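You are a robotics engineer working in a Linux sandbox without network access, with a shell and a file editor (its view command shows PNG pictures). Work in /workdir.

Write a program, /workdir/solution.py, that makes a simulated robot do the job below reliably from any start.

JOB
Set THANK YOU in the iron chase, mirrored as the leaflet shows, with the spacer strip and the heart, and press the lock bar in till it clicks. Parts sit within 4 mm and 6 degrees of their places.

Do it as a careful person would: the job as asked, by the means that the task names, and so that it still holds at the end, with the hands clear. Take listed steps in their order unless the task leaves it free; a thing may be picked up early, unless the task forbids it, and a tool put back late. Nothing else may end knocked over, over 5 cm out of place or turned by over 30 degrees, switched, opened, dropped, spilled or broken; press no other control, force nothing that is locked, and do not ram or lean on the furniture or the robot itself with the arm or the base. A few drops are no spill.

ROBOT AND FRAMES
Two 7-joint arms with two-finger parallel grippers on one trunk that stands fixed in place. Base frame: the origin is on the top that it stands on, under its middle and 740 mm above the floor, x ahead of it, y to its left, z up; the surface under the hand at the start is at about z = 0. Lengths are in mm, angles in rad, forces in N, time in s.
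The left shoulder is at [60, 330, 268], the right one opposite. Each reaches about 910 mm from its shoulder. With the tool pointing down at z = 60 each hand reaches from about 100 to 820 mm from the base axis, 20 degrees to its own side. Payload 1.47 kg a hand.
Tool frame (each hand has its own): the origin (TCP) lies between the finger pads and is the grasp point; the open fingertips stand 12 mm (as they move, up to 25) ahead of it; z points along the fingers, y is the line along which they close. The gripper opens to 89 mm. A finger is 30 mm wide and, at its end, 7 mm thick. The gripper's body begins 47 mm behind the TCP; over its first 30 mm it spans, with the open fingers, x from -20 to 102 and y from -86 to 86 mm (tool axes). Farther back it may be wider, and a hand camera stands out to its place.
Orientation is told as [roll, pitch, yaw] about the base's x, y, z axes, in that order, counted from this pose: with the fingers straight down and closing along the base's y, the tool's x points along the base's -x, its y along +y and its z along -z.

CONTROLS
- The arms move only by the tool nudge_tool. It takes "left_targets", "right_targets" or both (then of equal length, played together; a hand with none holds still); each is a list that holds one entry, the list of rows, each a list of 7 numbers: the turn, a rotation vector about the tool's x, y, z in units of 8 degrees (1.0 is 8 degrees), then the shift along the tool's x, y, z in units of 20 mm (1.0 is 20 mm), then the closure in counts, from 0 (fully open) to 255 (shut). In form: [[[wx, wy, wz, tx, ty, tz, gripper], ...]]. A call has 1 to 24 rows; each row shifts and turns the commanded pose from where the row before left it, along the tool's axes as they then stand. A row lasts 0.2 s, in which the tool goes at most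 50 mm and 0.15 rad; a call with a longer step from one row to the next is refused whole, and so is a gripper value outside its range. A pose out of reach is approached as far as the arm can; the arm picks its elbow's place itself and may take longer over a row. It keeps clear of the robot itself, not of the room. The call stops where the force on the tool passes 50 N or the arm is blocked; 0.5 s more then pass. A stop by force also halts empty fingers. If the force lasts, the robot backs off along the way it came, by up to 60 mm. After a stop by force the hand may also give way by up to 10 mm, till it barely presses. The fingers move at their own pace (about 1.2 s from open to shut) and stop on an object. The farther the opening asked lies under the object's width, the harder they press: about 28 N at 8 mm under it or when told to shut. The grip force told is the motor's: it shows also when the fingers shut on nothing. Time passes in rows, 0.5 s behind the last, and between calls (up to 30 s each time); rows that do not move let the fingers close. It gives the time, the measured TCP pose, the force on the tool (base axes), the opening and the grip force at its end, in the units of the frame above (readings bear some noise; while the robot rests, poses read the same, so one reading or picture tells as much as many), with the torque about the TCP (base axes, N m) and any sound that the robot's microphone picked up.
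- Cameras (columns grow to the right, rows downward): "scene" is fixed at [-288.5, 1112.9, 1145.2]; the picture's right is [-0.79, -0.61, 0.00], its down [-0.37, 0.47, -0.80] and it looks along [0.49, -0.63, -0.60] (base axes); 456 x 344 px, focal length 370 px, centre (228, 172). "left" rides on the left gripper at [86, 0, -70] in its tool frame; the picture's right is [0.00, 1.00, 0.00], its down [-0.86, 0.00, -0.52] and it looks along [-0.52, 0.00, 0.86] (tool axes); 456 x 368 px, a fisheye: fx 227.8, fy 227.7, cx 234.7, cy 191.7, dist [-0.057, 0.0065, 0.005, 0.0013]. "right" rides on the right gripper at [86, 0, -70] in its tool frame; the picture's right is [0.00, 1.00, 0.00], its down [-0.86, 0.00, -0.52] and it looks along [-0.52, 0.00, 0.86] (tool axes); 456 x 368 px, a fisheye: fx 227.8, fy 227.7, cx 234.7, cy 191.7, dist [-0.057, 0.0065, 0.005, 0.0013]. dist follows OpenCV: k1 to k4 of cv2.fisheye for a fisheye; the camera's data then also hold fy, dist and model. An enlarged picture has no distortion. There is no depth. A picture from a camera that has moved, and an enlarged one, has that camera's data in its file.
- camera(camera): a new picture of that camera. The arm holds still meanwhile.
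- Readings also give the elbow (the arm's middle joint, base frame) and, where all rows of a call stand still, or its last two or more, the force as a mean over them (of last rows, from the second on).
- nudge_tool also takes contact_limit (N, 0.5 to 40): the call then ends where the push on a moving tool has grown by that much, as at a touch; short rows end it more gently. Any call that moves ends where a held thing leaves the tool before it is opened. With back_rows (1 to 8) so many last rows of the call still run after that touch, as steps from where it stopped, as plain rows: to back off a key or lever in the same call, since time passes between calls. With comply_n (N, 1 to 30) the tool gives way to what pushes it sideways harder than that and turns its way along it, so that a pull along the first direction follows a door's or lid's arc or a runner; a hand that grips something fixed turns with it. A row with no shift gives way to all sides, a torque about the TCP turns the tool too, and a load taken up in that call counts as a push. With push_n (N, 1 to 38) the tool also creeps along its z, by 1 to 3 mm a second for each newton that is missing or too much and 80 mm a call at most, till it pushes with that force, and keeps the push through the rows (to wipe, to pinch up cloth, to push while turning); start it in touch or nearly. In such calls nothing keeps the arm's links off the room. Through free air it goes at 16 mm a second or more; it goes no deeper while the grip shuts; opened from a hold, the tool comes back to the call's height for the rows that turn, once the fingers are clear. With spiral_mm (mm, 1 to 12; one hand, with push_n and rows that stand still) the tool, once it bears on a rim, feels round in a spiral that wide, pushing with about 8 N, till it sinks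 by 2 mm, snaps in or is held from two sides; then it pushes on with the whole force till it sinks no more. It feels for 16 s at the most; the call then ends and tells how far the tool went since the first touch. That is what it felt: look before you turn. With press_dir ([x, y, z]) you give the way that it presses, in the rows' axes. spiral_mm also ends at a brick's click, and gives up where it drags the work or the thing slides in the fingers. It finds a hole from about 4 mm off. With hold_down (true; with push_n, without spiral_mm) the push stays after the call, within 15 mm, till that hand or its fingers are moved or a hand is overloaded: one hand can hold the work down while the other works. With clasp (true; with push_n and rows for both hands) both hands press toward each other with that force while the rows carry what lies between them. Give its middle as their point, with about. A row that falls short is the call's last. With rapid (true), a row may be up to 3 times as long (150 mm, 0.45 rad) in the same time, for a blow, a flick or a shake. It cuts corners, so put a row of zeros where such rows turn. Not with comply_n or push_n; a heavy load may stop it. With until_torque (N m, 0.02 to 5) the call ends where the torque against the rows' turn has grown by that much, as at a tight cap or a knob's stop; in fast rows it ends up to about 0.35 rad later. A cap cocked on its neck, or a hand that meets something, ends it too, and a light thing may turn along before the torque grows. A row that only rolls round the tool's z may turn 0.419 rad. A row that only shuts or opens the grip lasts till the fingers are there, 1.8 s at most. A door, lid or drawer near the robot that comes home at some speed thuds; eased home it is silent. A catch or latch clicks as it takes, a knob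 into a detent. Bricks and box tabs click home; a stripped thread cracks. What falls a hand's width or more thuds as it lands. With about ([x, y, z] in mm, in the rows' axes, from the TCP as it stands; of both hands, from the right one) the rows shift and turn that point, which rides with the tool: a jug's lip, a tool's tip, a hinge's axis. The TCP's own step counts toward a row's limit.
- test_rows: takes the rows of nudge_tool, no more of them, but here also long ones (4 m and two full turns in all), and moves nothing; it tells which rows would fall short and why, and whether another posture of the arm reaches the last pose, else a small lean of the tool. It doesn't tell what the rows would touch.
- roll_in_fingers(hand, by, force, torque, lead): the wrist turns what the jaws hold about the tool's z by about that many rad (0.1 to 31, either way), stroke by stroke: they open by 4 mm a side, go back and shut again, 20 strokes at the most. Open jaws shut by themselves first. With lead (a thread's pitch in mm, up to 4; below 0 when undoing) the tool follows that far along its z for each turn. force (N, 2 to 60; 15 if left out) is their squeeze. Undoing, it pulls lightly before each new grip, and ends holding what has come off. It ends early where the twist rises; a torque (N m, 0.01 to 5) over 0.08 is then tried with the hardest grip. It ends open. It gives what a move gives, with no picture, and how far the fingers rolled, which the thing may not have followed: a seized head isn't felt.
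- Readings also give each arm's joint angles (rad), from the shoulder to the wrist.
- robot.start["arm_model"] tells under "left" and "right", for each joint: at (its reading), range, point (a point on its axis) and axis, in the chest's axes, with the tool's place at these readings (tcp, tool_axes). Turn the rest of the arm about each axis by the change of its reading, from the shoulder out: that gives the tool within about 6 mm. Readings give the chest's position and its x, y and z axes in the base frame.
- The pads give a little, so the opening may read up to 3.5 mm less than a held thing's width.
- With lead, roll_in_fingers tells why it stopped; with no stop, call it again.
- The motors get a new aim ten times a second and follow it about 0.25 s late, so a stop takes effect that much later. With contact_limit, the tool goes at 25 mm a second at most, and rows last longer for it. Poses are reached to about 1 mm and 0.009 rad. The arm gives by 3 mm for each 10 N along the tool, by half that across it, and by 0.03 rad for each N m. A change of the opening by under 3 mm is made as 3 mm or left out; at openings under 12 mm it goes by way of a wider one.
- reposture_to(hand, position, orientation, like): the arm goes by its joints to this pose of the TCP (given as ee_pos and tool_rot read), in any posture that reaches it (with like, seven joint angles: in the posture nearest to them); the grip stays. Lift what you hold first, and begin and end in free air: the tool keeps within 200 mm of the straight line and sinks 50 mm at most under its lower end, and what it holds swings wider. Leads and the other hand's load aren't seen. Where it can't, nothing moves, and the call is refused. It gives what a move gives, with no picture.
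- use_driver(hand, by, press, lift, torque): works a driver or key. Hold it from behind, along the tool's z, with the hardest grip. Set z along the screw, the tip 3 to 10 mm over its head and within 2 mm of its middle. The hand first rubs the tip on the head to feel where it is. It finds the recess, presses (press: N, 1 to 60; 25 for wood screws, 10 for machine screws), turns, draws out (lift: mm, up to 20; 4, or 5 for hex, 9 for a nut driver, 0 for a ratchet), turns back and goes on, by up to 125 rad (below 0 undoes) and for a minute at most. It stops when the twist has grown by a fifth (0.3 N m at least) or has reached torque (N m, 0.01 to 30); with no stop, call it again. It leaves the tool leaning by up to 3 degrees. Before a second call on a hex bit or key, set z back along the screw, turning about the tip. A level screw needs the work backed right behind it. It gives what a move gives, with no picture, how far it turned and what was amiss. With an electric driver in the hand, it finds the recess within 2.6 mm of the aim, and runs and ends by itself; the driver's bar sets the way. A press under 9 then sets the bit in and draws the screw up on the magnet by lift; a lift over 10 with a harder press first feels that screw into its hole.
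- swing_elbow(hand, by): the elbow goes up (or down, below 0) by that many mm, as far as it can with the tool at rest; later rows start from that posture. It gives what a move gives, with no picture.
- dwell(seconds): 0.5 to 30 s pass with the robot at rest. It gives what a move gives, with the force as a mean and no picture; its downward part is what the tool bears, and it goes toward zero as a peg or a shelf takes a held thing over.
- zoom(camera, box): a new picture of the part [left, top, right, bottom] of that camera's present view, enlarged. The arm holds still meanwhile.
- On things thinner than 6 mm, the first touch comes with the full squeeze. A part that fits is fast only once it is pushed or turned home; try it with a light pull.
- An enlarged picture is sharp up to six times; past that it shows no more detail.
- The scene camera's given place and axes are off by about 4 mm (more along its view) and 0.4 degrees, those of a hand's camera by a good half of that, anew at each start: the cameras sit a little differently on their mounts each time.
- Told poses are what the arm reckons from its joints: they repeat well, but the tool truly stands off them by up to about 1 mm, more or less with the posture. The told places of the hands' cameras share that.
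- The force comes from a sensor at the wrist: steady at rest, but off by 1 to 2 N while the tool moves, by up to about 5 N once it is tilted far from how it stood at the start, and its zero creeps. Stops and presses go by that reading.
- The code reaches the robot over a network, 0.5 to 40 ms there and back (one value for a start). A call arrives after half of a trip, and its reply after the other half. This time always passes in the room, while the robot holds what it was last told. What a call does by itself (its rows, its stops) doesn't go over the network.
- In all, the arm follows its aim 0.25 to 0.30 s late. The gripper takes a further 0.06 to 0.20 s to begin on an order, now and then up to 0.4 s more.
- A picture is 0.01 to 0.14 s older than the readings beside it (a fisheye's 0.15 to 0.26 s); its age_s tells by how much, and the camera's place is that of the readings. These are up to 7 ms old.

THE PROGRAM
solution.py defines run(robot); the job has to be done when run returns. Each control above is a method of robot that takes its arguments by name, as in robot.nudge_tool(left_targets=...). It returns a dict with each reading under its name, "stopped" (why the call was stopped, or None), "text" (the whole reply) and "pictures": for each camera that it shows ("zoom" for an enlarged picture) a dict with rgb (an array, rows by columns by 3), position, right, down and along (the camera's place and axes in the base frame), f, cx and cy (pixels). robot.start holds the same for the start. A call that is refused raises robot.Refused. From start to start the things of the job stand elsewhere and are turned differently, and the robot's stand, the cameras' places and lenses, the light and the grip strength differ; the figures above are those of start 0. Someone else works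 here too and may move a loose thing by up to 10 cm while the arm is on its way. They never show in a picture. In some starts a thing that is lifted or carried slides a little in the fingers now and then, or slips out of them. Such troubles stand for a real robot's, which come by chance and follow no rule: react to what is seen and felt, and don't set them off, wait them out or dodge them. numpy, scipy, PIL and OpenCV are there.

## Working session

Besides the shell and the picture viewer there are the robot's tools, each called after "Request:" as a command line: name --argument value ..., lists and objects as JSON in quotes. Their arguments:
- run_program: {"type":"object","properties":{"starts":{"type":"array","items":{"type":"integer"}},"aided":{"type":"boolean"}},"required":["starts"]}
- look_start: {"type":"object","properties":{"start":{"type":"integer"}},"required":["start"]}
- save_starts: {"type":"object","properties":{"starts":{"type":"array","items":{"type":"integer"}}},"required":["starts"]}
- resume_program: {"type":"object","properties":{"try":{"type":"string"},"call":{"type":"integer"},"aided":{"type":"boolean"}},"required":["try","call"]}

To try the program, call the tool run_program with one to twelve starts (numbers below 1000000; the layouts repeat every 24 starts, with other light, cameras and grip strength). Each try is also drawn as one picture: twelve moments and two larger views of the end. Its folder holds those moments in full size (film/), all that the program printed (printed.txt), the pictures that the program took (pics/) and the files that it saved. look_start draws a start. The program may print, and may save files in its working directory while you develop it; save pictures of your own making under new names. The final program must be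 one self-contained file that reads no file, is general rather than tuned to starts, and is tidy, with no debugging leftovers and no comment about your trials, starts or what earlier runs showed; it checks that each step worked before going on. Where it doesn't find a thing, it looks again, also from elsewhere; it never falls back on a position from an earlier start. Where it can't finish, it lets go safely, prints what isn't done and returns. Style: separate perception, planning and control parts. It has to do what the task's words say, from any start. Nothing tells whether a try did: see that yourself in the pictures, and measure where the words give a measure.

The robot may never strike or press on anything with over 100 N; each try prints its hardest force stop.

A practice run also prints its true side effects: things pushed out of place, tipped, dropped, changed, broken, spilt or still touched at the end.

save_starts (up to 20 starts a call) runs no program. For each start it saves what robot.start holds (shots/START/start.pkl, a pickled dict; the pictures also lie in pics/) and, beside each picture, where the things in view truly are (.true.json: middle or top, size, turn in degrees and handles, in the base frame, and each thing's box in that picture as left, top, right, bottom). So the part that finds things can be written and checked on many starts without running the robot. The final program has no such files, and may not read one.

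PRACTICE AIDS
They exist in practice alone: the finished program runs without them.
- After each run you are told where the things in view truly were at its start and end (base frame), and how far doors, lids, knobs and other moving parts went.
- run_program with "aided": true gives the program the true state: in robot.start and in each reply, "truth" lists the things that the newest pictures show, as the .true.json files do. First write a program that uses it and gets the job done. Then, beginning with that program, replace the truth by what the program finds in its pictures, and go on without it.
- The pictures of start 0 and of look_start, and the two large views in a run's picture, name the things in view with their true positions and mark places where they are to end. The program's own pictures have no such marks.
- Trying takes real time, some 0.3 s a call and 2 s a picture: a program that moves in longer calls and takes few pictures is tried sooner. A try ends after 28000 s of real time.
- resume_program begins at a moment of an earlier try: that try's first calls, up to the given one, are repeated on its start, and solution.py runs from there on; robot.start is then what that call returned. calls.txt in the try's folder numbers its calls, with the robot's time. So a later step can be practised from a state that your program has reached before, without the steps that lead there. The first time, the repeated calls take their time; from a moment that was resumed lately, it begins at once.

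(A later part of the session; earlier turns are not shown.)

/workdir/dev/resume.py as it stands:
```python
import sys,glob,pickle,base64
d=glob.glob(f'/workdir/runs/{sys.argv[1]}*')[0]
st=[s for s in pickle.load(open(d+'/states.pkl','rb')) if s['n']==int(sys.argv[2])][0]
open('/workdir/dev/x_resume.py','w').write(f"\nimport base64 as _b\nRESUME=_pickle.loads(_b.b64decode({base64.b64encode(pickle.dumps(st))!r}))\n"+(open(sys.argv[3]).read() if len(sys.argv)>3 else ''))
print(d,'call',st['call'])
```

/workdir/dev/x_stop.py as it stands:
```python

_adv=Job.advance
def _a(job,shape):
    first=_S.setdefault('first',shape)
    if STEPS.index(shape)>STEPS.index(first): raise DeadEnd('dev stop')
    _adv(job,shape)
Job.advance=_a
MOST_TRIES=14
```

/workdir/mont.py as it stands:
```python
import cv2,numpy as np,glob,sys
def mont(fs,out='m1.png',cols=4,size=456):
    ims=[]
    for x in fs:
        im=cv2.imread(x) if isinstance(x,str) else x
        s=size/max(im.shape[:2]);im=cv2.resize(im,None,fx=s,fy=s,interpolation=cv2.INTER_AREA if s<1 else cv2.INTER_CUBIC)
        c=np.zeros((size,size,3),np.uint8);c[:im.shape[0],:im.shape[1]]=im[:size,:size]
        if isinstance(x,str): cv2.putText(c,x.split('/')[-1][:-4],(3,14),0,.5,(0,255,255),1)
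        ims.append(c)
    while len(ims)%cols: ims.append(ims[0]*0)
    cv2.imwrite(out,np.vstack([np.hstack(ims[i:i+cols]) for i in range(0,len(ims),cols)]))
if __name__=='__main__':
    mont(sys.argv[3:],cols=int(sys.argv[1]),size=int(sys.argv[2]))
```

```bash
cd /workdir && cat dev/mont.py; cat dev/rs.sh; cat dev/hook.py; sed -n '540,612p' runs/053_start217/calls.txt | awk '{printf "%s:%s ", $1, substr($4,1,5)} END{print ""}'; ls runs/053_start217/pics/*.png | sed 's/.*\///' | awk -F_ '$1>600 && $1<700' | tr '\n' ' '
```

```text
#!/bin/bash
cd /workdir; python3 dev/resume.py $1 $2 ${3:-dev/x_stop.py} && ./build.sh dev dev/x_resume.py


# ---- DEV HOOK
import time as _time, pickle as _pickle
np.set_printoptions(precision=2, suppress=True, linewidth=200)
_S = dict(n=0, truth={}, t0=_time.time(), fits=[], calls=0)
def _short(n):
    n=n.replace('letter ','').replace(' block','').replace('iron ','').replace(' strip','')
    return n.upper() if len(n)==1 else n
def _show(F):
    return f"({F[0,3]:.1f},{F[1,3]:.1f},{F[2,3]:.1f} y{np.degrees(heading(F)):.1f} T{np.degrees(np.arccos(np.clip(F[2,2],-1,1))):.1f})"
def _rel(F):
    return f"[{F[0,3]:.2f} {F[1,3]:.2f} {F[2,3]:.2f} r{np.degrees(rotation_vector(F[:3,:3])).round(1)}]"
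def _true(shape):
    t=_S['truth'].get(shape.name)
    return '' if not t else f"true({t['centre'][0]:.0f},{t['centre'][1]:.0f},{t['centre'][2]-shape.relief/2:.1f} y{t['yaw']:.0f} T{t['tilt']})"
import builtins as _bi
_LOG=open('log.txt','w')
def _log(*a): _bi.print(f"#{_S['n']} {_S.get('t',0):.0f}s", *a,file=_LOG,flush=True)
def print(*a):
    _log(*a)
    if not str(a[0]).startswith('Again'): _bi.print(*a)
class _Robot:
    def __init__(s, r): s.r=r; s.start=r.start; s.Refused=r.Refused
    def __getattr__(s, name):
        def call(**k):
            try: o=getattr(s.r,name)(**k)
            except s.Refused as e:
                _S['n']+=1; _log('REFUSED',name,str(e)[:200]); raise
            _S['n']+=1; _S['calls']+=1; _S['t']=o.get('time_s',_S.get('t',0))
            for t in o.get('truth',[]) or []: _S['truth'][_short(t['name'])]=t
            extra=[l for l in o['text'].split('\n') if not l.split(':')[0].startswith(('time_s','left_','right_','chest','head')) and l.strip()]
            if name=='test_rows':
                if 'short' in o['text']: _log('  TEST',o['text'][:200])
            elif name!='zoom' and (o.get('stopped') or any(w in o['text'] for w in ('reach','heard'))): (lambda e:(e or not k.get('contact_limit')) and _log('  !',name[:6],e,o.get(('left' if 'left_targets' in k else 'right')+'_wrist_force')))(' '.join(e for e in extra if 'joints allow' not in e and 'changed by as much' not in e)[:260])
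            return o
        return call
_zoom=Camera.zoom
def _z(s,p):
    v=_zoom(s,p); v.n=_S['n']; _S['fits'].append(('view',v.n,v.frame,v.focal,v.centre,s.hand.pose,s.hand.opening)); return v
Camera.zoom=_z
_fit=fit_shape
def fit_shape(views,shape,guess,*a,**k):
    f=_fit(views,shape,guess,*a,**k); _S['last']=(f,views,k.get('boxes',())); return f
_best=best_fit
def best_fit(views,shape,guesses,reach,**k):
    f=_best(views,shape,guesses,reach,**k); _S['last']=(f,views,k.get('boxes',())); return f
_refit=refit_chase
def refit_chase(views,guess,contents,boxes):
    f=_refit(views,guess,contents,boxes); _S['last']=(f,views,boxes); return f
_strip=fit_strip
def fit_strip(views,shape,guess,su,props,boxes):
    f=_strip(views,shape,guess,su,props,boxes); _S['last']=(f,views,boxes); return f
_tumbled=fit_tumbled
def fit_tumbled(views,shape,guess,boxes):
    f=_tumbled(views,shape,guess,boxes); _S['last']=(f,views,boxes); _keep('tumbled',shape,guess); _log('tumbled',shape.name,f'{f.score:.2f} {f.count}',_show(f.frame),_true(shape)); return f
def _wrap(cls,name,before=None,after=None):
    f=getattr(cls,name)
    def g(s,*a,**k):
        if before: before(s,*a,**k)
        r=f(s,*a,**k)
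        if after: after(r,s,*a,**k)
        return r
    setattr(cls,name,g)
def _keep(kind,shape,guess):
    f,views,boxes=_S['last']; _S['fits'].append((kind,[v.n for v in views],shape.name,f.frame,f.score,guess,boxes)); return f
_wrap(Camera,'calibrate',after=lambda r,s:_log('mount',s.hand.side,None if s.mount_error is None else _rel(s.mount_error)))
_wrap(Camera,'measure',after=lambda r,s,sh,g,su,b:(lambda f:_log('measure',sh.name,r is not None,f'{f.score:.2f}',_show(f.frame),_true(sh),'vs guess',_rel(inverse(g)@f.frame)))(_keep('measure',sh,g)))
_wrap(Planner,'transfers',after=lambda r,s,sh,fr:r and _log(' plan',sh.name,r[0].arm.side,r[0].arm.tuck,f'{r[0].cost:.1f}',r[0].goal is not None and _show(r[0].goal)))
_wrap(Camera,'measure_offered',after=lambda r,s,sh,g,b:(lambda f:_log('offered',sh.name,f'{f.score:.2f}',_rel(inverse(g)@f.frame)))(_keep('offered',sh,g)))
_wrap(Camera,'measure_held',after=lambda r,s,sh,g:(lambda f:_log('held',sh.name,f'{f.score:.2f}',r is not None and _rel(g@inverse(r)),f'w{s.hand.opening}'))(_keep('held',sh,s.hand.pose@inverse(g))))
_wrap(Camera,'measure_chase',after=lambda r,s,g,c,b,ro:(lambda f:_log('chase','above' if ro else 'hover',f'{f.score:.2f}',r is not None and _show(r),_true(CHASE),_rel(inverse(g)@(f.frame if r is None else r))))(_keep('chase',CHASE,g)))
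_wrap(World,'take_in',after=lambda r,s,x:_log('world',s.leaflet and np.round(s.leaflet),'chase',s.chase is not None and _show(s.chase),'missing',[b.name for b in [*BLOCKS.values(),*STRIPS] if b not in s.loose and b not in s.seated],'off',[(k.name,_show(F),_true(k)) for k,F in s.loose.items() if k.name in _S['truth'] and np.linalg.norm(F[:2,3]-_S['truth'][k.name]['centre'][:2])>8]))
_wrap(Job,'pick',before=lambda s,h,sh,p:_log('PICK',sh.name,h.side,f'open {p.opening} tuck {tuck_of(h.joints)}','grasp',p.grasp[:3,3].round(1),p.grasp[:3,0].round(2),'goal',p.goal is not None and _show(p.goal)))
_wrap(Hand,'reposture',after=lambda r,s,j:_log('reposture',s.side,r,tuck_of(j),s.pose[:3,3].round(),j.round(1),s.joints.round(1),f'd{abs(j-s.joints).max():.2f}',s.arm.clearance(j[None]).round()))
_re=Hand.raise_elbow
def _r2(s):
    j,n,p=s.joints,_S['n'],s.pose;_re(s)
    if _S['n']>n:_log('elbow',s.side,j.round(1),s.joints.round(1),np.round(distance(p,s.pose),3),s.reply['stopped'])
Hand.raise_elbow=_r2
_wrap(Hand,'release',before=lambda s,sp:_log('release',s.part.name,_rel(inverse(slot_of(s.part))@inverse(_S['job'].world.chase)@s.pose@inverse(s.grasp)) if s.part in STEPS else '','F',s.force))
def _off(j,h): return (j.offset(h).round(1),h.force.round(0)) if h.part else None
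_wrap(Job,'sink',after=lambda r,s,h,sp,he,d=0:_log(' sink',r,f'to {he:.1f}',bool(h.reply['stopped']),_off(s,h)))
_feel=Hand.feel
def _f(s,w,*a,**k):
    r=_feel(s,w,*a,**k)
    if s.part in STEPS and _S.get('slide'): _log(' slide touch',not r,_off(_S['job'],s))
    return r
Hand.feel=_f
_wrap(Job,'slide',before=lambda s,*a:_S.update(slide=1),after=lambda r,s,*a:_S.update(slide=0))
_wrap(Planner,'way_out',after=lambda r,s,sh,b:_log('DRAG',sh.name,r and (r.moves[0][:3,3],r.on_top,len(r.pokes))))
_wrap(Planner,'way_in',after=lambda r,s,sh,b:_log('DRAW',sh.name,_rel(s.world.from_slot(sh)),r and len(r.pokes)))
_wrap(Job,'push_spacer',before=lambda s,g:_log('PUSH',f'{g:.1f}'))
_follow=Hand.follow
def _fo(s,w,*a,**k):
    r=_follow(s,w,*a,**k)
    if not r and not k: _log('  short',s.side,np.round(distance(s.pose,w[-1]),2),s.pose[:3,3].round(),s.joints.round(1),s.force)
    return r
Hand.follow=_fo
_wrap(Hand,'press',after=lambda r,s,*a:_log('press',r,s.force))
_wrap(World,'count_as_set',before=lambda w,sh:_log('SEATED',sh.name,f'misfit {w.misfit(sh):.2f}',_rel(w.from_slot(sh))))
_NAMES={**BLOCKS,'spacer':SPACER,'lock bar':LOCK_BAR,'chase':CHASE}
def _save(job,shape):
    w=job.world; nm=lambda d:{k.name:v for k,v in d.items()}
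    st=dict(call=_S['calls'],n=_S['n'],mat=w.mat,leaflet=w.leaflet,chase=w.chase,loose=nm(w.loose),seated=nm(w.seated),lost=nm(w.lost),glimpsed=[k.name for k in w.glimpsed],active=job.active.side,
        hands={k:(h.aim,h.closure,job.cameras[k].mount_error) for k,h in job.hands.items()},truth=_S['truth'],
        start={**{k:v for k,v in _S['start'].items() if k in('arm_model','chest position')},'pictures':{k:{**{a:b for a,b in v.items() if a!='rgb'},'shape':v['rgb'].shape} for k,v in _S['start']['pictures'].items()}})
    if all(h.part is None for h in job.hands.values()):
        _S.setdefault('states',[]).append(st); _log('STATE',shape.name,job.active.side,job.active.joints.round(1))
_wrap(Job,'find',before=lambda j,sh:sh is CHASE and _save(j,(j.to_do() or STEPS[-1:])[0]))
_run=run
RESUME=None
def run(robot):
    r=_Robot(robot)
    if RESUME:
        st=RESUME['start']
        r.start={**robot.start,**st,'pictures':{k:{**v,'rgb':np.zeros(v['shape'],np.uint8)} for k,v in st['pictures'].items()}}
        _S.update(n=RESUME['n'],calls=RESUME['call'],truth=RESUME['truth'])
    _S['start']=r.start
    init=Job.__init__
    def i2(s,r):
        init(s,r); _S['job']=s
        if RESUME:
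            w=s.world; un=lambda d:{_NAMES[k]:v for k,v in d.items()}
            w.mat,w.leaflet,w.chase=RESUME['mat'],RESUME['leaflet'],RESUME['chase']
            w.loose,w.seated,w.lost=un(RESUME['loose']),un(RESUME['seated']),un(RESUME['lost'])
            w.glimpsed={_NAMES[k] for k in RESUME['glimpsed']}; s.active=s.hands[RESUME['active']]
            for k,h in s.hands.items(): h.aim,h.closure,s.cameras[k].mount_error=RESUME['hands'][k]
            sv=s.survey
            s.survey=lambda thorough: _S.get('states') and sv(thorough)
    Job.__init__=i2
    try: _run(r)
    finally:
        _pickle.dump(_S['fits'],open('fits.pkl','wb')); _pickle.dump(_S.get('states'),open('states.pkl','wb')); _log('real',round(_time.time()-_S['t0']),'cpu',round(_time.process_time()))
540:nudge 541:test_ 542:nudge 543:nudge 544:zoom 545:zoom 546:zoom 547:zoom 548:zoom 549:zoom 550:zoom 551:zoom 552:zoom 553:zoom 554:zoom 555:zoom 556:test_ 557:nudge 558:zoom 559:zoom 560:zoom 561:zoom 562:zoom 563:zoom 564:zoom 565:zoom 566:test_ 567:nudge 568:nudge 569:zoom 570:zoom 571:test_ 572:nudge 573:zoom 574:zoom 575:zoom 576:zoom 577:zoom 578:zoom 579:zoom 580:test_ 581:nudge 582:nudge 583:test_ 584:nudge 585:nudge 586:zoom 587:zoom 588:zoom 589:zoom 590:zoom 591:zoom 592:zoom 593:zoom 594:zoom 595:zoom 596:zoom 597:zoom 598:zoom 599:test_ 600:nudge 601:zoom 602:zoom 603:zoom 604:zoom 605:zoom 606:test_ 607:nudge 608:test_ 609:nudge 610:nudge 611:zoom 612:zoom 
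601_zoom.png 602_zoom.png 606_zoom.png 607_zoom.png 608_zoom.png 609_zoom.png 610_zoom.png 611_zoom.png 612_zoom.png 613_zoom.png 617_zoom.png 618_zoom.png 621_zoom.png 622_zoom.png 623_zoom.png 624_zoom.png 625_zoom.png 626_zoom.png 627_zoom.png 635_zoom.png 636_zoom.png 637_zoom.png 638_zoom.png 639_zoom.png 640_zoom.png 641_zoom.png 642_zoom.png 643_zoom.png 644_zoom.png 645_zoom.png 646_zoom.png 647_zoom.png 650_zoom.png 651_zoom.png 652_zoom.png 653_zoom.png 654_zoom.png 660_zoom.png 661_zoom.png 662_zoom.png 663_zoom.png 664_zoom.png 665_zoom.png 666_zoom.png 667_zoom.png 668_zoom.png 669_zoom.png 670_zoom.png 671_zoom.png 673_zoom.png 674_zoom.png 677_zoom.png 678_zoom.png 679_zoom.png 680_zoom.png 681_zoom.png 682_zoom.png 686_zoom.png 687_zoom.png 690_zoom.png 691_zoom.png 692_zoom.png 693_zoom.png 694_zoom.png 695_zoom.png cat: dev/mont.py: No such file or directory
```

```bash
cd /workdir && sed -n 1,330p src/d_planning.py
```

```text
class World:
    """Where things were seen last."""

    def __init__(self, columns):
        self.columns = columns      # where the arms stand
        self.mat = None
        self.leaflet = None
        self.chase = None
        self.loose = {}             # poses in the base frame
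        self.seated = {}            # how far each sticks out of its slot, to the left and the foot
        self.lost = {}              # near which point to look for a thing
        self.glimpsed = set()       # what has not been seen from close by yet
        self.blocked = []           # places on the mat at which something unseen was felt
        self.refuted = []           # (part, point) where a closer look or the fingers found nothing

    def knows(self, shape):
        if shape is CHASE:
            return self.chase is not None and CHASE not in self.lost
        return shape in self.loose or shape in self.seated

    def lose(self, shape, point):
        self.loose.pop(shape, None)
        self.lost[shape] = point

    def refute(self, shape, point):
        self.lose(shape, point)
        self.refuted.append((shape, point))

    def from_slot(self, shape):
        """A loose part's pose, counted from its slot."""
        slot = self.chase @ slot_of(shape)
        return inverse(slot) @ nearest_twin(shape, self.loose[shape], slot)

    def misfit(self, shape):
        """How far a loose part is from lying flat in its slot; up to 1 it counts as set.

        One that rests on the rim or on another part lies much higher or more aslant than that.
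        """
        frame = self.from_slot(shape)
        return max(*abs(frame[:3, 3]) / (10, 3.5 if shape is SPACER else 10, 6.5),
                   distance(frame, np.eye(4))[1] / 0.22)

    def over_bed(self, frame):
        return self.chase is not None and all(abs(inverse(self.chase) @ frame)[:2, 3] < BED)

    def askew(self, shape):
        """Whether a loose block lies flat in the bed, about the right way round, but not home."""
        frame = self.from_slot(shape)
        flat = shape.relief and frame[2, 2] > 0.97 and abs(frame[2, 3]) < 6.5
        return bool(flat and self.over_bed(self.loose[shape]) and abs(heading(frame)) < 0.5
                    and max(*abs(frame[:2, 3]) / 5, abs(heading(frame)) / 0.08) > 1)

    def spacer_gap(self):
        """How far the spacer stands from its slot, if it stands in the chase; else None."""
        frame = self.from_slot(SPACER)
        gap = -frame[1, 3]
        shift, angle = distance(frame, pose(-gap * Y))
        return gap if -2 < gap < 26 and shift < 5 and angle < 0.15 else None

    def count_as_set(self, shape):
        low = shape.corners(self.from_slot(shape)).min(0)
        self.seated[shape] = np.minimum(low + shape.half, 0)[:2]
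        del self.loose[shape]
        self.glimpsed.discard(shape)

    def contents(self):
        return [part for shape in self.seated for part in placed(slot_of(shape), shape.boxes)]

    def loose_boxes(self, *without):
        return [part for shape, frame in self.loose.items() if shape not in without
                for part in placed(frame, shape.boxes)]

    def things(self, *without):
        if self.chase is None:
            return self.loose_boxes(*without)
        return self.loose_boxes(*without) + placed(self.chase, chase_boxes() + self.contents())

    def supports(self, shape, frame):
        """The planes on which a part with about this middle and heading may rest."""
        if self.over_bed(frame):
            return [self.chase @ pose(BED_Z * Z)]
        level = pose(frame[:3, 3] * (1, 1, 0), rotation(heading(frame) * Z))
        middle, half = self.mat
        if shape.relief:
            inside = min(half[:2] - abs(inverse(middle) @ level)[:2, 3])
            return [pose(MAT_TOP * Z)] * int(inside > -8) + [level] * int(inside < 8)
        steps = np.arange(-70, 71, 5)
        points = apply(inverse(middle) @ level, np.outer(steps, X))
        on_mat = steps[(abs(points[:, :2]) < half[:2]).all(1)]
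        if len(on_mat) < 2:
            return [level]
        slope = MAT_TOP / (70 + abs(on_mat).min())
        tipped = level @ pose(70 * slope * Z, rotation(-slope * np.sign(on_mat.mean()) * Y))
        return [pose(MAT_TOP * Z)] * int(abs(on_mat).min() < 15) + [tipped] * (len(on_mat) < 18)

    def leaflet_boxes(self):
        """The room behind the leaflet's front, which leans back by about 35 degrees."""
        if not self.leaflet:
            return []
        x, low, high = self.leaflet
        return placed(pose((x - 6, 0, 0), rotation(0.6 * Y)),
                      [box((0, low - 25, -20), (150, high + 25, 340))])

    def robot_boxes(self, point):
        """The robot's mast, and its round columns as they face the point."""
        mast = [box((-110, -46, 0), (46, 46, 105)), box((-150, -18, 0), (18, 18, 600))]
        return mast + [part for at in self.columns for part in placed(
            pose((*at, 0), rotation(np.arctan2(*(point[:2] - at)[::-1]) * Z)),
            [box((-64, -45, 0), (64, 45, 14)), box((-50, -42, 0), (50, 42, 330))])]

    def obstacles(self, near, without=None):
        return ([TABLE] + ([self.mat] if self.mat else [])
                + self.leaflet_boxes() + self.robot_boxes(near) + self.things(without))

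    def bare_floor(self, shape, frame):
        """The steel floor of the lock bar's empty slot looks much like the bar's back."""
        return (shape is LOCK_BAR and frame[2, 2] < 0.7 and self.knows(CHASE)
                and all(abs(inverse(self.chase @ slot_of(shape)) @ frame)[:3, 3] < (20, 6, 9)))

    def merit(self, shape, fit):
        return fit.score - 0.15 * sum(np.linalg.norm(point - fit.frame[:3, 3]) < 15
                                      for other, point in self.refuted if other is shape)

    def take_in(self, sightings):
        """Keeps the best sighting of each part that lies where a part can lie."""
        def overlap(shape, frame, boxes):
            return bool(boxes) and gaps([frame], shape.boxes, boxes)[0] < -7

        done, taken = set(self.seated), self.leaflet_boxes()
        if self.knows(CHASE):
            done.add(CHASE)
            taken += placed(self.chase, self.contents())
        for shape, fit in sorted(sightings, key=lambda sighting: -self.merit(*sighting)):
            frame, known = fit.frame, self.loose.get(shape)
            if (shape in done or self.merit(shape, fit) < 0.55 or not -12 < frame[2, 3] < 70
                    or self.bare_floor(shape, frame)
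                    or (shape is not CHASE and overlap(shape, frame, taken))):
                continue
            done.add(shape)
            self.lost.pop(shape, None)
            if shape is CHASE:
                self.chase = frame
                self.glimpsed.add(shape)
                continue
            if known is not None:
                shift, angle = distance(known, nearest_twin(shape, frame, known))
                if shift < 12 and (angle < 0.2 or shape is LOCK_BAR):
                    taken += placed(known, shape.boxes)
                    continue
                if fit.score < 0.8:
                    continue
            taken += placed(frame, shape.boxes)
            self.loose = {other: at for other, at in self.loose.items()
                          if not overlap(other, at, placed(frame, shape.boxes))} | {shape: frame}
            self.glimpsed.add(shape)


@dataclass
class Transfer:
    """One hand takes a part and brings it to a goal: a pose on the mat, or None for its slot."""
    arm: Arm
    frame: np.ndarray       # the part's pose
    grasp: np.ndarray       # the tool's pose in the part's frame
    opening: float          # of the fingers on their way down
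    cost: float
    goal: np.ndarray = None


@dataclass
class Slide:
    """Shut fingertips take a loose part through some moves, from its top or else from behind."""
    moves: list
    pokes: list             # (arm, tool pose) to begin with, the best first
    on_top: bool = True


STANDOFF = 55.0             # how far over a grasp the hand stands to look
HOVER = 36.0                # how far over its slot a part is held to look
SPACER_DIP = 0.07           # how much the spacer's right end leads on the way in
GRIP_DEPTH = {SPACER: 11.0, LOCK_BAR: 7.0}
PAD = np.array([(x, 0, -z) for x in np.arange(-13, 14, 2.0) for z in np.arange(1.5, 26, 2.0)])
MEETINGS = np.array(list(product((340, 380, 420), (-120, -60, 0, 60, 120), (85, 130, 200))))
PASSING_OFFSET = 32.0
PRESS_LIMIT = 45.0          # N


def grip_width(shape, grasp):
    return (shape.size + shape.relief * Z) @ abs(grasp[:3, 1])


def standoff(frame, grasp):
    return frame @ pose(STANDOFF * upper_axis(frame)) @ grasp


def top_of(shape, frame):
    """The middle of a part's upper side, with z pointing out of it."""
    up = upper_axis(frame)
    middle = shape.half * up + shape.relief * (up[2] > 0) * Z
    return frame @ pose(middle, lying(shape, up)[:3, :3].T)


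def next_up(up):
    """The side that a toppled block is to have on top after a quarter turn."""
    return X if up[2] else Z


def grasps(shape, up, across, depths, leans, offsets):
    """Grasps from the side `up` that close along `across`: a list of (grasp, cost).

    A depth is that of the fingers' lowest corner; an offset runs along the tool's x.
    """
    tip = fingertip((shape.size + shape.relief * Z) @ abs(across))
    middle = shape.relief / 2 * abs(across[2]) * Z
    found = []
    for sign, depth, lean, offset in product((1, -1), depths, leans, offsets):
        upright = np.c_[np.cross(up, sign * across), sign * across, -up]
        axes, slant = upright @ rotation(lean * Y), abs(np.sin(lean))
        end = middle + up * (shape.half @ abs(up) - depth + 6 * slant) + offset * upright[:, 0]
        touching = apply(pose(end, axes), PAD)
        touching = touching[(abs(touching) < shape.half - 0.5).all(1)]
        if len(touching) > 14:
            cost = 25 / len(touching) + 0.05 * abs(touching.mean(0) @ upright[:, 0]) + 3 * slant
            found.append((pose(end - tip * axes[:, 2], axes), cost))
    return found


class Planner:
    """Chooses hands, grasps, places and ways.  It moves nothing."""

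    def __init__(self, world, arms):
        self.world, self.arms = world, arms
        self.failures = {arm: [] for arm in arms}       # tool poses that came to nothing

    def reach_costs(self, arm, *stages):
        """What it costs to take the tool through its poses of the stages, one after the other."""
        costs, last = arm.costs(*stages), np.array(stages[-1])
        for tool in self.failures[arm]:
            costs += 8 * ((np.linalg.norm(last[:, :3, 3] - tool[:3, 3], axis=1) < 25)
                          & (abs(last[:, :3, :3] - tool[:3, :3]).max((1, 2)) < 0.15))
        return costs

    def entry(self, shape):
        """Where a part goes down, counted from its slot, so as to miss its neighbours."""
        before, above = neighbours(shape)
        x, y = {SPACER: (-3.5, -17.0), LOCK_BAR: (0.0, -3.5)}.get(shape, (-4.0, -3.0))
        for other in before[-1:]:
            x += self.world.seated.get(other, 0 * X)[0]
        for line in above[-1:]:
            y += min(self.world.seated.get(other, 0 * X)[1] for other in line)
        return np.array([x, max(y, -21.0), 0.0])

    def release_heights(self, shape, tools, reserve=0.0):
        """How high over its slot a part has to be let go, held so, for the fingers to be clear."""
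        obstacles = chase_boxes() + self.world.contents()
        fingers = finger_boxes(shape.size[1] + 3)
        spots = [self.entry(shape)]
        if shape is not SPACER:
            spots += [0 * X, reserve * (X - Y)]
        heights = np.full(len(tools), np.inf)
        for height in np.arange(14.0, -0.1, -0.5):
            room = [gaps(pose(spot + height * Z) @ slot_of(shape) @ np.array(tools), fingers,
                         obstacles) for spot in spots]
            heights[np.min(room, 0) > 0.9] = height
        return heights

    def seating_grasps(self, shape):
        """For each arm, the grasps with which it can put the part in its slot, cheapest first."""
        offsets = (-24, -12, 0, 12, 24) if shape in STRIPS else (-12, -8, -5, -2, 0, 2, 5, 8, 12)
        options = grasps(shape, Z, Y, [GRIP_DEPTH.get(shape, 8.0)], (0, 0.3, -0.3, 0.55, -0.55),
                         offsets)
        tools, costs = np.array([tool for tool, _ in options]), np.array([c for _, c in options])
        heights = self.release_heights(shape, tools, reserve=2.0)
        costs += 0.4 * (heights - heights.min()) if heights.min() < np.inf else np.inf
        slot = self.world.chase @ pose(self.entry(shape)) @ slot_of(shape)
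        low = np.array([slot @ pose(min(h, 14) * Z) @ tool for h, tool in zip(heights, tools)])
        obstacles = self.world.obstacles(slot[:3, 3], shape)
        costs[gaps(low, hand_boxes(shape.size[1] + 3), obstacles) < 0.3] = np.inf
        high = slot @ pose(HOVER * Z, rotation(SPACER_DIP * (shape is SPACER) * Y)) @ tools
        options = {}
        for arm in self.arms:
            total = costs + self.reach_costs(arm, high, low)
            options[arm] = [(tools[k], total[k]) for k in np.argsort(total) if total[k] < np.inf]
        return options

    def holding_costs(self, arm, shape, frames, tools):
        """What it costs to take (or leave) a part at each pose with each grasp, and how wide the
        fingers may stand there."""
        low = np.array(frames) @ np.array(tools)
        costs = self.reach_costs(arm, [standoff(*pair) for pair in zip(frames, tools)], low)
        openings = np.zeros(len(low))
        obstacles = self.world.obstacles(low[:, :3, 3].mean(0), shape)
        widths = np.round([grip_width(shape, tool) for tool in tools], 1)
        for width, spare in product(set(widths), (14.0, 7.0)):
            rows = np.flatnonzero((widths == width) & (costs < np.inf) & (openings == 0))
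            if len(rows):
                boxes = hand_boxes(width + spare) + finger_boxes(width)
                openings[rows[gaps(low[rows], boxes, obstacles) > 1.2]] = width + spare
        return np.where(openings > 0, costs + (openings < widths + 10), np.inf), openings

    def pickups(self, arm, shape, frame, options):
        """The transfers that begin with one of these grasps, as far as they are possible."""
        if not options:
            return []
        costs, openings = self.holding_costs(arm, shape, [frame] * len(options),
                                             [tool for tool, _ in options])
        return [Transfer(arm, frame, tool, opening, cost + more)
                for (tool, cost), more, opening in zip(options, costs, openings) if more < np.inf]

    def free_places(self, shape, up):
        """Poses on the mat with the side `up` on top, between the arms and clear of all else."""
        middle, half = self.world.mat
        spots = np.array(list(product(range(250, 480, 25), range(-300, 301, 25))))
        others = (self.world.things(shape) + self.world.leaflet_boxes()
                  + [(place, shape.half + 20) for place in self.world.blocked])
        places = []
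        for angle in np.arange(8) * np.pi / 4:
            frames = np.array([pose((*spot, MAT_TOP), rotation(angle * Z))
                               for spot in spots]) @ lying(shape, up)
            corners = (inverse(middle) @ frames @ np.c_[CORNERS * shape.half, np.ones(8)].T)[:, :2]
            free = np.flatnonzero((abs(corners).max(2) < half[:2] - 12).all(1)
                                  & (gaps(frames, shape.boxes, others) > 28))
            nearest = {free[np.hypot(*((spots[free] - near) * (2, 1)).T).argmin()]
                       for near in ((370, 0), (340, 130), (340, -130)) if len(free)}
            places += [frames[k] for k in nearest]
        return places

    def putdowns(self, shape, pickups, goals):
        """Each pickup with each goal (pose, cost) at which that hand can leave the part."""
```

```bash
cd /workdir && cat mont.py; sed -n 330,470p src/d_planning.py; sed -n '470,505p' runs/053_start217/calls.txt | awk '{printf "%s:%s ", $1, substr($4,1,5)} END{print ""}'; ls runs/053_start217/pics/*.png | sed 's/.*\///' | awk -F_ '$1>520 && $1<602' | sed 's/_zoom.png//' | tr '\n' ' '
```

```text
import cv2,numpy as np,glob,sys
def mont(fs,out='m1.png',cols=4,size=456):
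    ims=[]
    for x in fs:
        im=cv2.imread(x) if isinstance(x,str) else x
        s=size/max(im.shape[:2]);im=cv2.resize(im,None,fx=s,fy=s,interpolation=cv2.INTER_AREA if s<1 else cv2.INTER_CUBIC)
        c=np.zeros((size,size,3),np.uint8);c[:im.shape[0],:im.shape[1]]=im[:size,:size]
        if isinstance(x,str): cv2.putText(c,x.split('/')[-1][:-4],(3,14),0,.5,(0,255,255),1)
        ims.append(c)
    while len(ims)%cols: ims.append(ims[0]*0)
    cv2.imwrite(out,np.vstack([np.hstack(ims[i:i+cols]) for i in range(0,len(ims),cols)]))
if __name__=='__main__':
    mont(sys.argv[3:],cols=int(sys.argv[1]),size=int(sys.argv[2]))
        """Each pickup with each goal (pose, cost) at which that hand can leave the part."""
        transfers = []
        for arm in self.arms:
            pairs = list(product(sorted((one for one in pickups if one.arm is arm),
                                        key=lambda one: one.cost)[:12], goals))
            if pairs:
                costs, _ = self.holding_costs(arm, shape, [goal for _, (goal, _) in pairs],
                                              [one.grasp for one, _ in pairs])
                transfers += [replace(one, goal=goal, cost=one.cost + cost + more)
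                              for (one, (goal, cost)), more in zip(pairs, costs) if more < np.inf]
        return transfers

    def resting_place(self, arm, shape, grasp):
        """Where a hand can best leave the part that it holds, or None."""
        up = upper_axis(turn(np.pi * X) @ inverse(grasp))
        goals = self.staging_goals(shape, up, self.onward_grasps(shape, up))
        goals += [(place, 50.0) for place in self.free_places(shape, up)]
        found = self.putdowns(shape, [Transfer(arm, None, grasp, 0.0, 0.0)], goals)
        return min(found, key=lambda one: one.cost).goal if found else None

    def onward_grasps(self, shape, up):
        """For each arm, the grasps that bring a part on from lying with that side up.

        With its face up it goes to its slot.  Else a strip is taken off its middle, for the other
        hand to take over, and a block by a leaning hand that can tip it upright.
        """
        if up[2] == 1:
            return self.seating_grasps(shape)
        if shape in STRIPS:
            deepest = min(2 * shape.half @ abs(up) - 2.5, 12.0)
            options = grasps(shape, up, np.cross(up, X), [deepest], [0], [PASSING_OFFSET])
        else:
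            options = grasps(shape, up, np.cross(up, next_up(up)), (26.0, 21.0, 16.0, 12.0, 8.0),
                             (0.6, -0.6, 0.97, -0.97), (-8, -4, 0, 4, 8, 14, -14, 20, -20))
            options = [(tool, cost) for tool, cost in sorted(options, key=lambda one: one[1])
                       if tool[:3, 2] @ next_up(up) < 0 and gaps(
                           [lying(shape, side) @ tool for side in (up, next_up(up))],
                           hand_boxes(grip_width(shape, tool) + 7), [TABLE]).min() > 2.5][:12]
        return {arm: [] if arm.tuck and shape in STRIPS else options for arm in self.arms}

    def staging_goals(self, shape, up, onward):
        """Free places from which the part can go on, each with what that will cost."""
        places = self.free_places(shape, up)
        costs = np.full(len(places), np.inf)
        for arm, options in onward.items():
            for tool, cost in options[:6] if places else []:
                costs = np.minimum(costs, cost + self.holding_costs(arm, shape, places,
                                                                    [tool] * len(places))[0])
        return [(place, 4 + cost) for place, cost in zip(places, costs) if cost < np.inf]

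    def transfers(self, shape, frame):
        """The ways to bring a part that lies there nearer to its slot, the best first."""
        up = upper_axis(frame)
        onward = self.onward_grasps(shape, up)
        twins = [frame] + [frame @ turn(np.pi * Z)] * int(shape.reversible and up[2] == 1)
        found = [one for arm in self.arms for twin in twins
                 for one in self.pickups(arm, shape, twin, onward[arm])]
        if shape.relief and up[2] < 1:
            found = self.putdowns(shape, found,
                                  [(place, -4.0) for place in self.free_places(shape, next_up(up))])
        if min((one.cost for one in found), default=np.inf) > 6:
            offsets = (-55, -40, -20, 0, 20, 40, 55) if shape in STRIPS else (-14, -7, 0, 7, 14)
            options = [option for across in np.eye(3)
                       if across @ up == 0 and 2 * shape.half @ across < 60
                       for option in grasps(shape, up, across, (12.0, 7.0, 4.5),
                                            (0, 0.35, -0.35, 0.7), offsets)]
            pickups = [one for arm in self.arms
                       for one in self.pickups(arm, shape, frame, options)]
            found += self.putdowns(shape, pickups, self.staging_goals(shape, up, onward))
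        return sorted(found, key=lambda one: one.cost)

    def meeting(self, shape, side, grasp):
        """Where a hand offers the strip that it holds, and the other hand's grasp on it.

        The hands lean 45 degrees apart, with their cameras toward opposite ends of the strip.
        They meet low over a free part of the mat, where a slip does least harm.
        """
        face = Z if abs(grasp[2, 1]) > 0.7 else grasp[:3, 1].round()
        taking = min((tool for tool, _ in grasps(shape, face, np.cross(face, X), [12.0], [0],
                                                 [PASSING_OFFSET])),
                     key=lambda tool: tool[:3, 0] @ grasp[:3, 0])
        giver, taker = sorted((arm for arm in self.arms if not arm.tuck),
                              key=lambda arm: arm.side != side)
        sign = np.sign(giver.base[1])
        along, down = sign * np.sign(face @ grasp[:3, 1]) * X, unit(np.array([0, -sign, -1.0]))
        tool = pose(PASSING_OFFSET * along - 8 * down, np.c_[along, np.cross(down, along), down])
        offers = np.array([pose(point, rotation(angle * Z)) @ tool
                           for point in MEETINGS for angle in (0, 0.3, -0.3, 0.6, -0.6)])
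        frames = offers @ inverse(grasp)
        takes, fallen = frames @ taking, frames.copy()
        fallen[:, 2, 3] = 20
        obstacles = self.world.obstacles(MEETINGS.mean(0), shape)
        room = np.minimum(gaps(offers, hand_boxes(55), obstacles),
                          gaps(takes, hand_boxes(55), obstacles))
        below = gaps(fallen, shape.boxes, self.world.things(shape) + self.world.leaflet_boxes())
        costs = (self.reach_costs(giver, offers, offers @ pose(-150 * Z))
                 + self.reach_costs(taker, takes @ pose(-150 * Z), takes)
                 + 0.03 * frames[:, 2, 3] + 0.03 * np.clip(70 - below, 0, 70) + 100 * (room < 20))
        return offers[np.argmin(costs)], taking

    def stops(self, shape, plan):
        """The tool's poses at the end of a transfer: where it arrives and where it goes then."""
        if plan.goal is not None:
            return [pose(45 * Z) @ plan.goal @ plan.grasp, plan.goal @ plan.grasp]
        if upper_axis(plan.frame)[2] < 1:
            return [self.meeting(shape, plan.arm.side, plan.grasp)[0]]
        entry = self.world.chase @ pose(self.entry(shape)) @ slot_of(shape)
        return [entry @ pose(height * Z) @ plan.grasp for height in (HOVER, 6.0)]

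    def pokes(self, spot, yaws, busy):
        """Tool poses that put the shut fingertips on a spot, turned by one of the yaws against
        its axes: a list of (arm, pose), the best first."""
        leans = (0.0, 0.3, -0.3, 0.55, -0.55)
        tools = np.array([spot @ turn(lean * Y) @ tool_pose(fingertip(0) * Z, yaw)
                          for yaw in yaws for lean in leans])
        costs = 5 * np.abs(leans * len(yaws))
        costs[gaps(tools, hand_boxes(0)[6:], self.world.obstacles(spot[:3, 3])) < 5] = np.inf
        return self.ranked(busy, costs, tools, pose(STANDOFF * Z) @ tools, tools)

    def roomy(self, shape, pokes, shifts):
        """The pokes whose fingers, so shifted, touch nothing but the part; tight ones come last."""
        obstacles = self.world.obstacles(self.world.loose[shape][:3, 3], shape)
        room = [gaps([pose(shift) @ tool for shift in shifts], finger_boxes(0), obstacles).min()
                for _, tool in pokes]
        return [pokes[k] for k in np.argsort(-np.minimum(room, 4).round(), kind="stable")
                if room[k] > 0.3]

    def pokes_on(self, shape, busy):
        """The pokes that put the fingertips on top of a loose part."""
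        top, yaws = top_of(shape, self.world.loose[shape]), np.arange(4) * np.pi / 2
        return self.roomy(shape, [poke for shift in (0 * X, 4 * X, -4 * X, 4 * Y, -4 * Y)
                                  for poke in self.pokes(top @ pose(shift), yaws, busy)], [0 * Z])

    def pokes_behind(self, shape, way, busy):
        """The pokes just behind a loose part from which the fingers can push it that way."""
        frame = self.world.loose[shape]
        middle = pose(frame[:3, 3], rotation(np.arctan2(way[1], way[0]) * Z))
        back, _, low = shape.corners(inverse(middle) @ frame).min(0)
        pokes = [(arm, tool) for aside in (0, 5, -5)
                 for yaw, half in ((0, FINGER_HALF_WIDTH), (np.pi / 2, FINGER_THICKNESS))
                 for arm, tool in self.pokes(middle @ pose((back - half - 4, aside, low)),
470:test_ 471:nudge 472:zoom 473:zoom 474:nudge 475:test_ 476:nudge 477:nudge 478:swing 479:zoom 480:zoom 481:test_ 482:nudge 483:nudge 484:nudge 485:nudge 486:nudge 487:test_ 488:nudge 489:nudge 490:test_ 491:nudge 492:zoom 493:zoom 494:zoom 495:zoom 496:zoom 497:nudge 498:repos 499:test_ 500:nudge 501:nudge 502:zoom 503:zoom 504:test_ 505:nudge 
524 525 537 538 539 540 541 548 549 552 553 556 557 558 559 562 563 564 565 566 568 569 570 571 572 573 574 575 576 579 580 581 582 583 584 585 591 592 593 594 595 596 597 598 599 600 601 
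```

```bash
cd /workdir && sed -n 470,510p src/d_planning.py; P=runs/053_start217/pics; python3 mont.py 4 330 $P/524_zoom.png $P/525_zoom.png $P/537_zoom.png $P/538_zoom.png $P/539_zoom.png $P/540_zoom.png $P/541_zoom.png $P/548_zoom.png $P/549_zoom.png $P/552_zoom.png $P/553_zoom.png $P/556_zoom.png
```

```text
                 for arm, tool in self.pokes(middle @ pose((back - half - 4, aside, low)),
                                             (yaw, yaw + np.pi), busy)
                 if gaps([tool], finger_boxes(0), placed(frame, shape.boxes))[0] > 0.5]
        return self.roomy(shape, pokes, [5 * Z + share * way for share in (0, 0.5, 1)])

    def slides(self, shape, moves, give):
        """Whether a loose part can make these moves, running at most `give` into anything."""
        frame = self.world.loose[shape]
        passing = np.array([np.eye(4), *moves]) @ frame
        room = np.array([gaps(passing, shape.boxes, [thing])
                         for thing in self.world.obstacles(frame[:3, 3], shape)])
        return all(room.min(1) > np.minimum(room[:, 0] - 0.5, 2) - give)

    def way_out(self, shape, busy):
        """A slide after which a part can be taken, or None.

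        The mat holds a part better than the fingertips do, so there it is rather pushed.
        """
        frame = self.world.loose[shape]
        on_mat = (abs(shape.corners(frame)[:, 2].min() - MAT_TOP) < 4
                  and not self.world.over_bed(frame))
        for on_top, length in product((not on_mat, on_mat), (15, 30, 50)):
            for angle in np.radians(np.arange(0, 360, 45 if on_top else 90)):
                way = length * rotation((heading(top_of(shape, frame)) + angle) * Z)[:, 0]
                moves = [pose(share * way) for share in (0.25, 0.5, 0.7, 1)]
                if self.slides(shape, moves, 0.0) and self.transfers(shape, moves[2] @ frame):
                    if pokes := (self.pokes_on(shape, busy) if on_top
                                 else self.pokes_behind(shape, way, busy)):
                        return Slide(moves[-1:], pokes, on_top)

    def way_in(self, shape, busy):
        """A slide that takes an askew block into its slot and aims a little beyond, or None."""
        slot, frame = self.world.chase @ slot_of(shape), self.world.from_slot(shape)
        start = *frame[:2, 3], heading(frame)
        for via in ((0, 0, 0), (-6, -6, 0), (-20, -6, 0), (-6, -25, 0), (-25, -25, 0)):
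            steps = [slot @ pose((x, y, 0), rotation(angle * Z))
                     for x, y, angle in (*np.linspace(start, via, 7), (0, 0, 0), (4, 3, 0))]
            moves = np.array(steps) @ inverse(steps[0])
            if self.slides(shape, moves[:-1], 4.0):
                return Slide(list(moves[-3:]), self.pokes_on(shape, busy))
```

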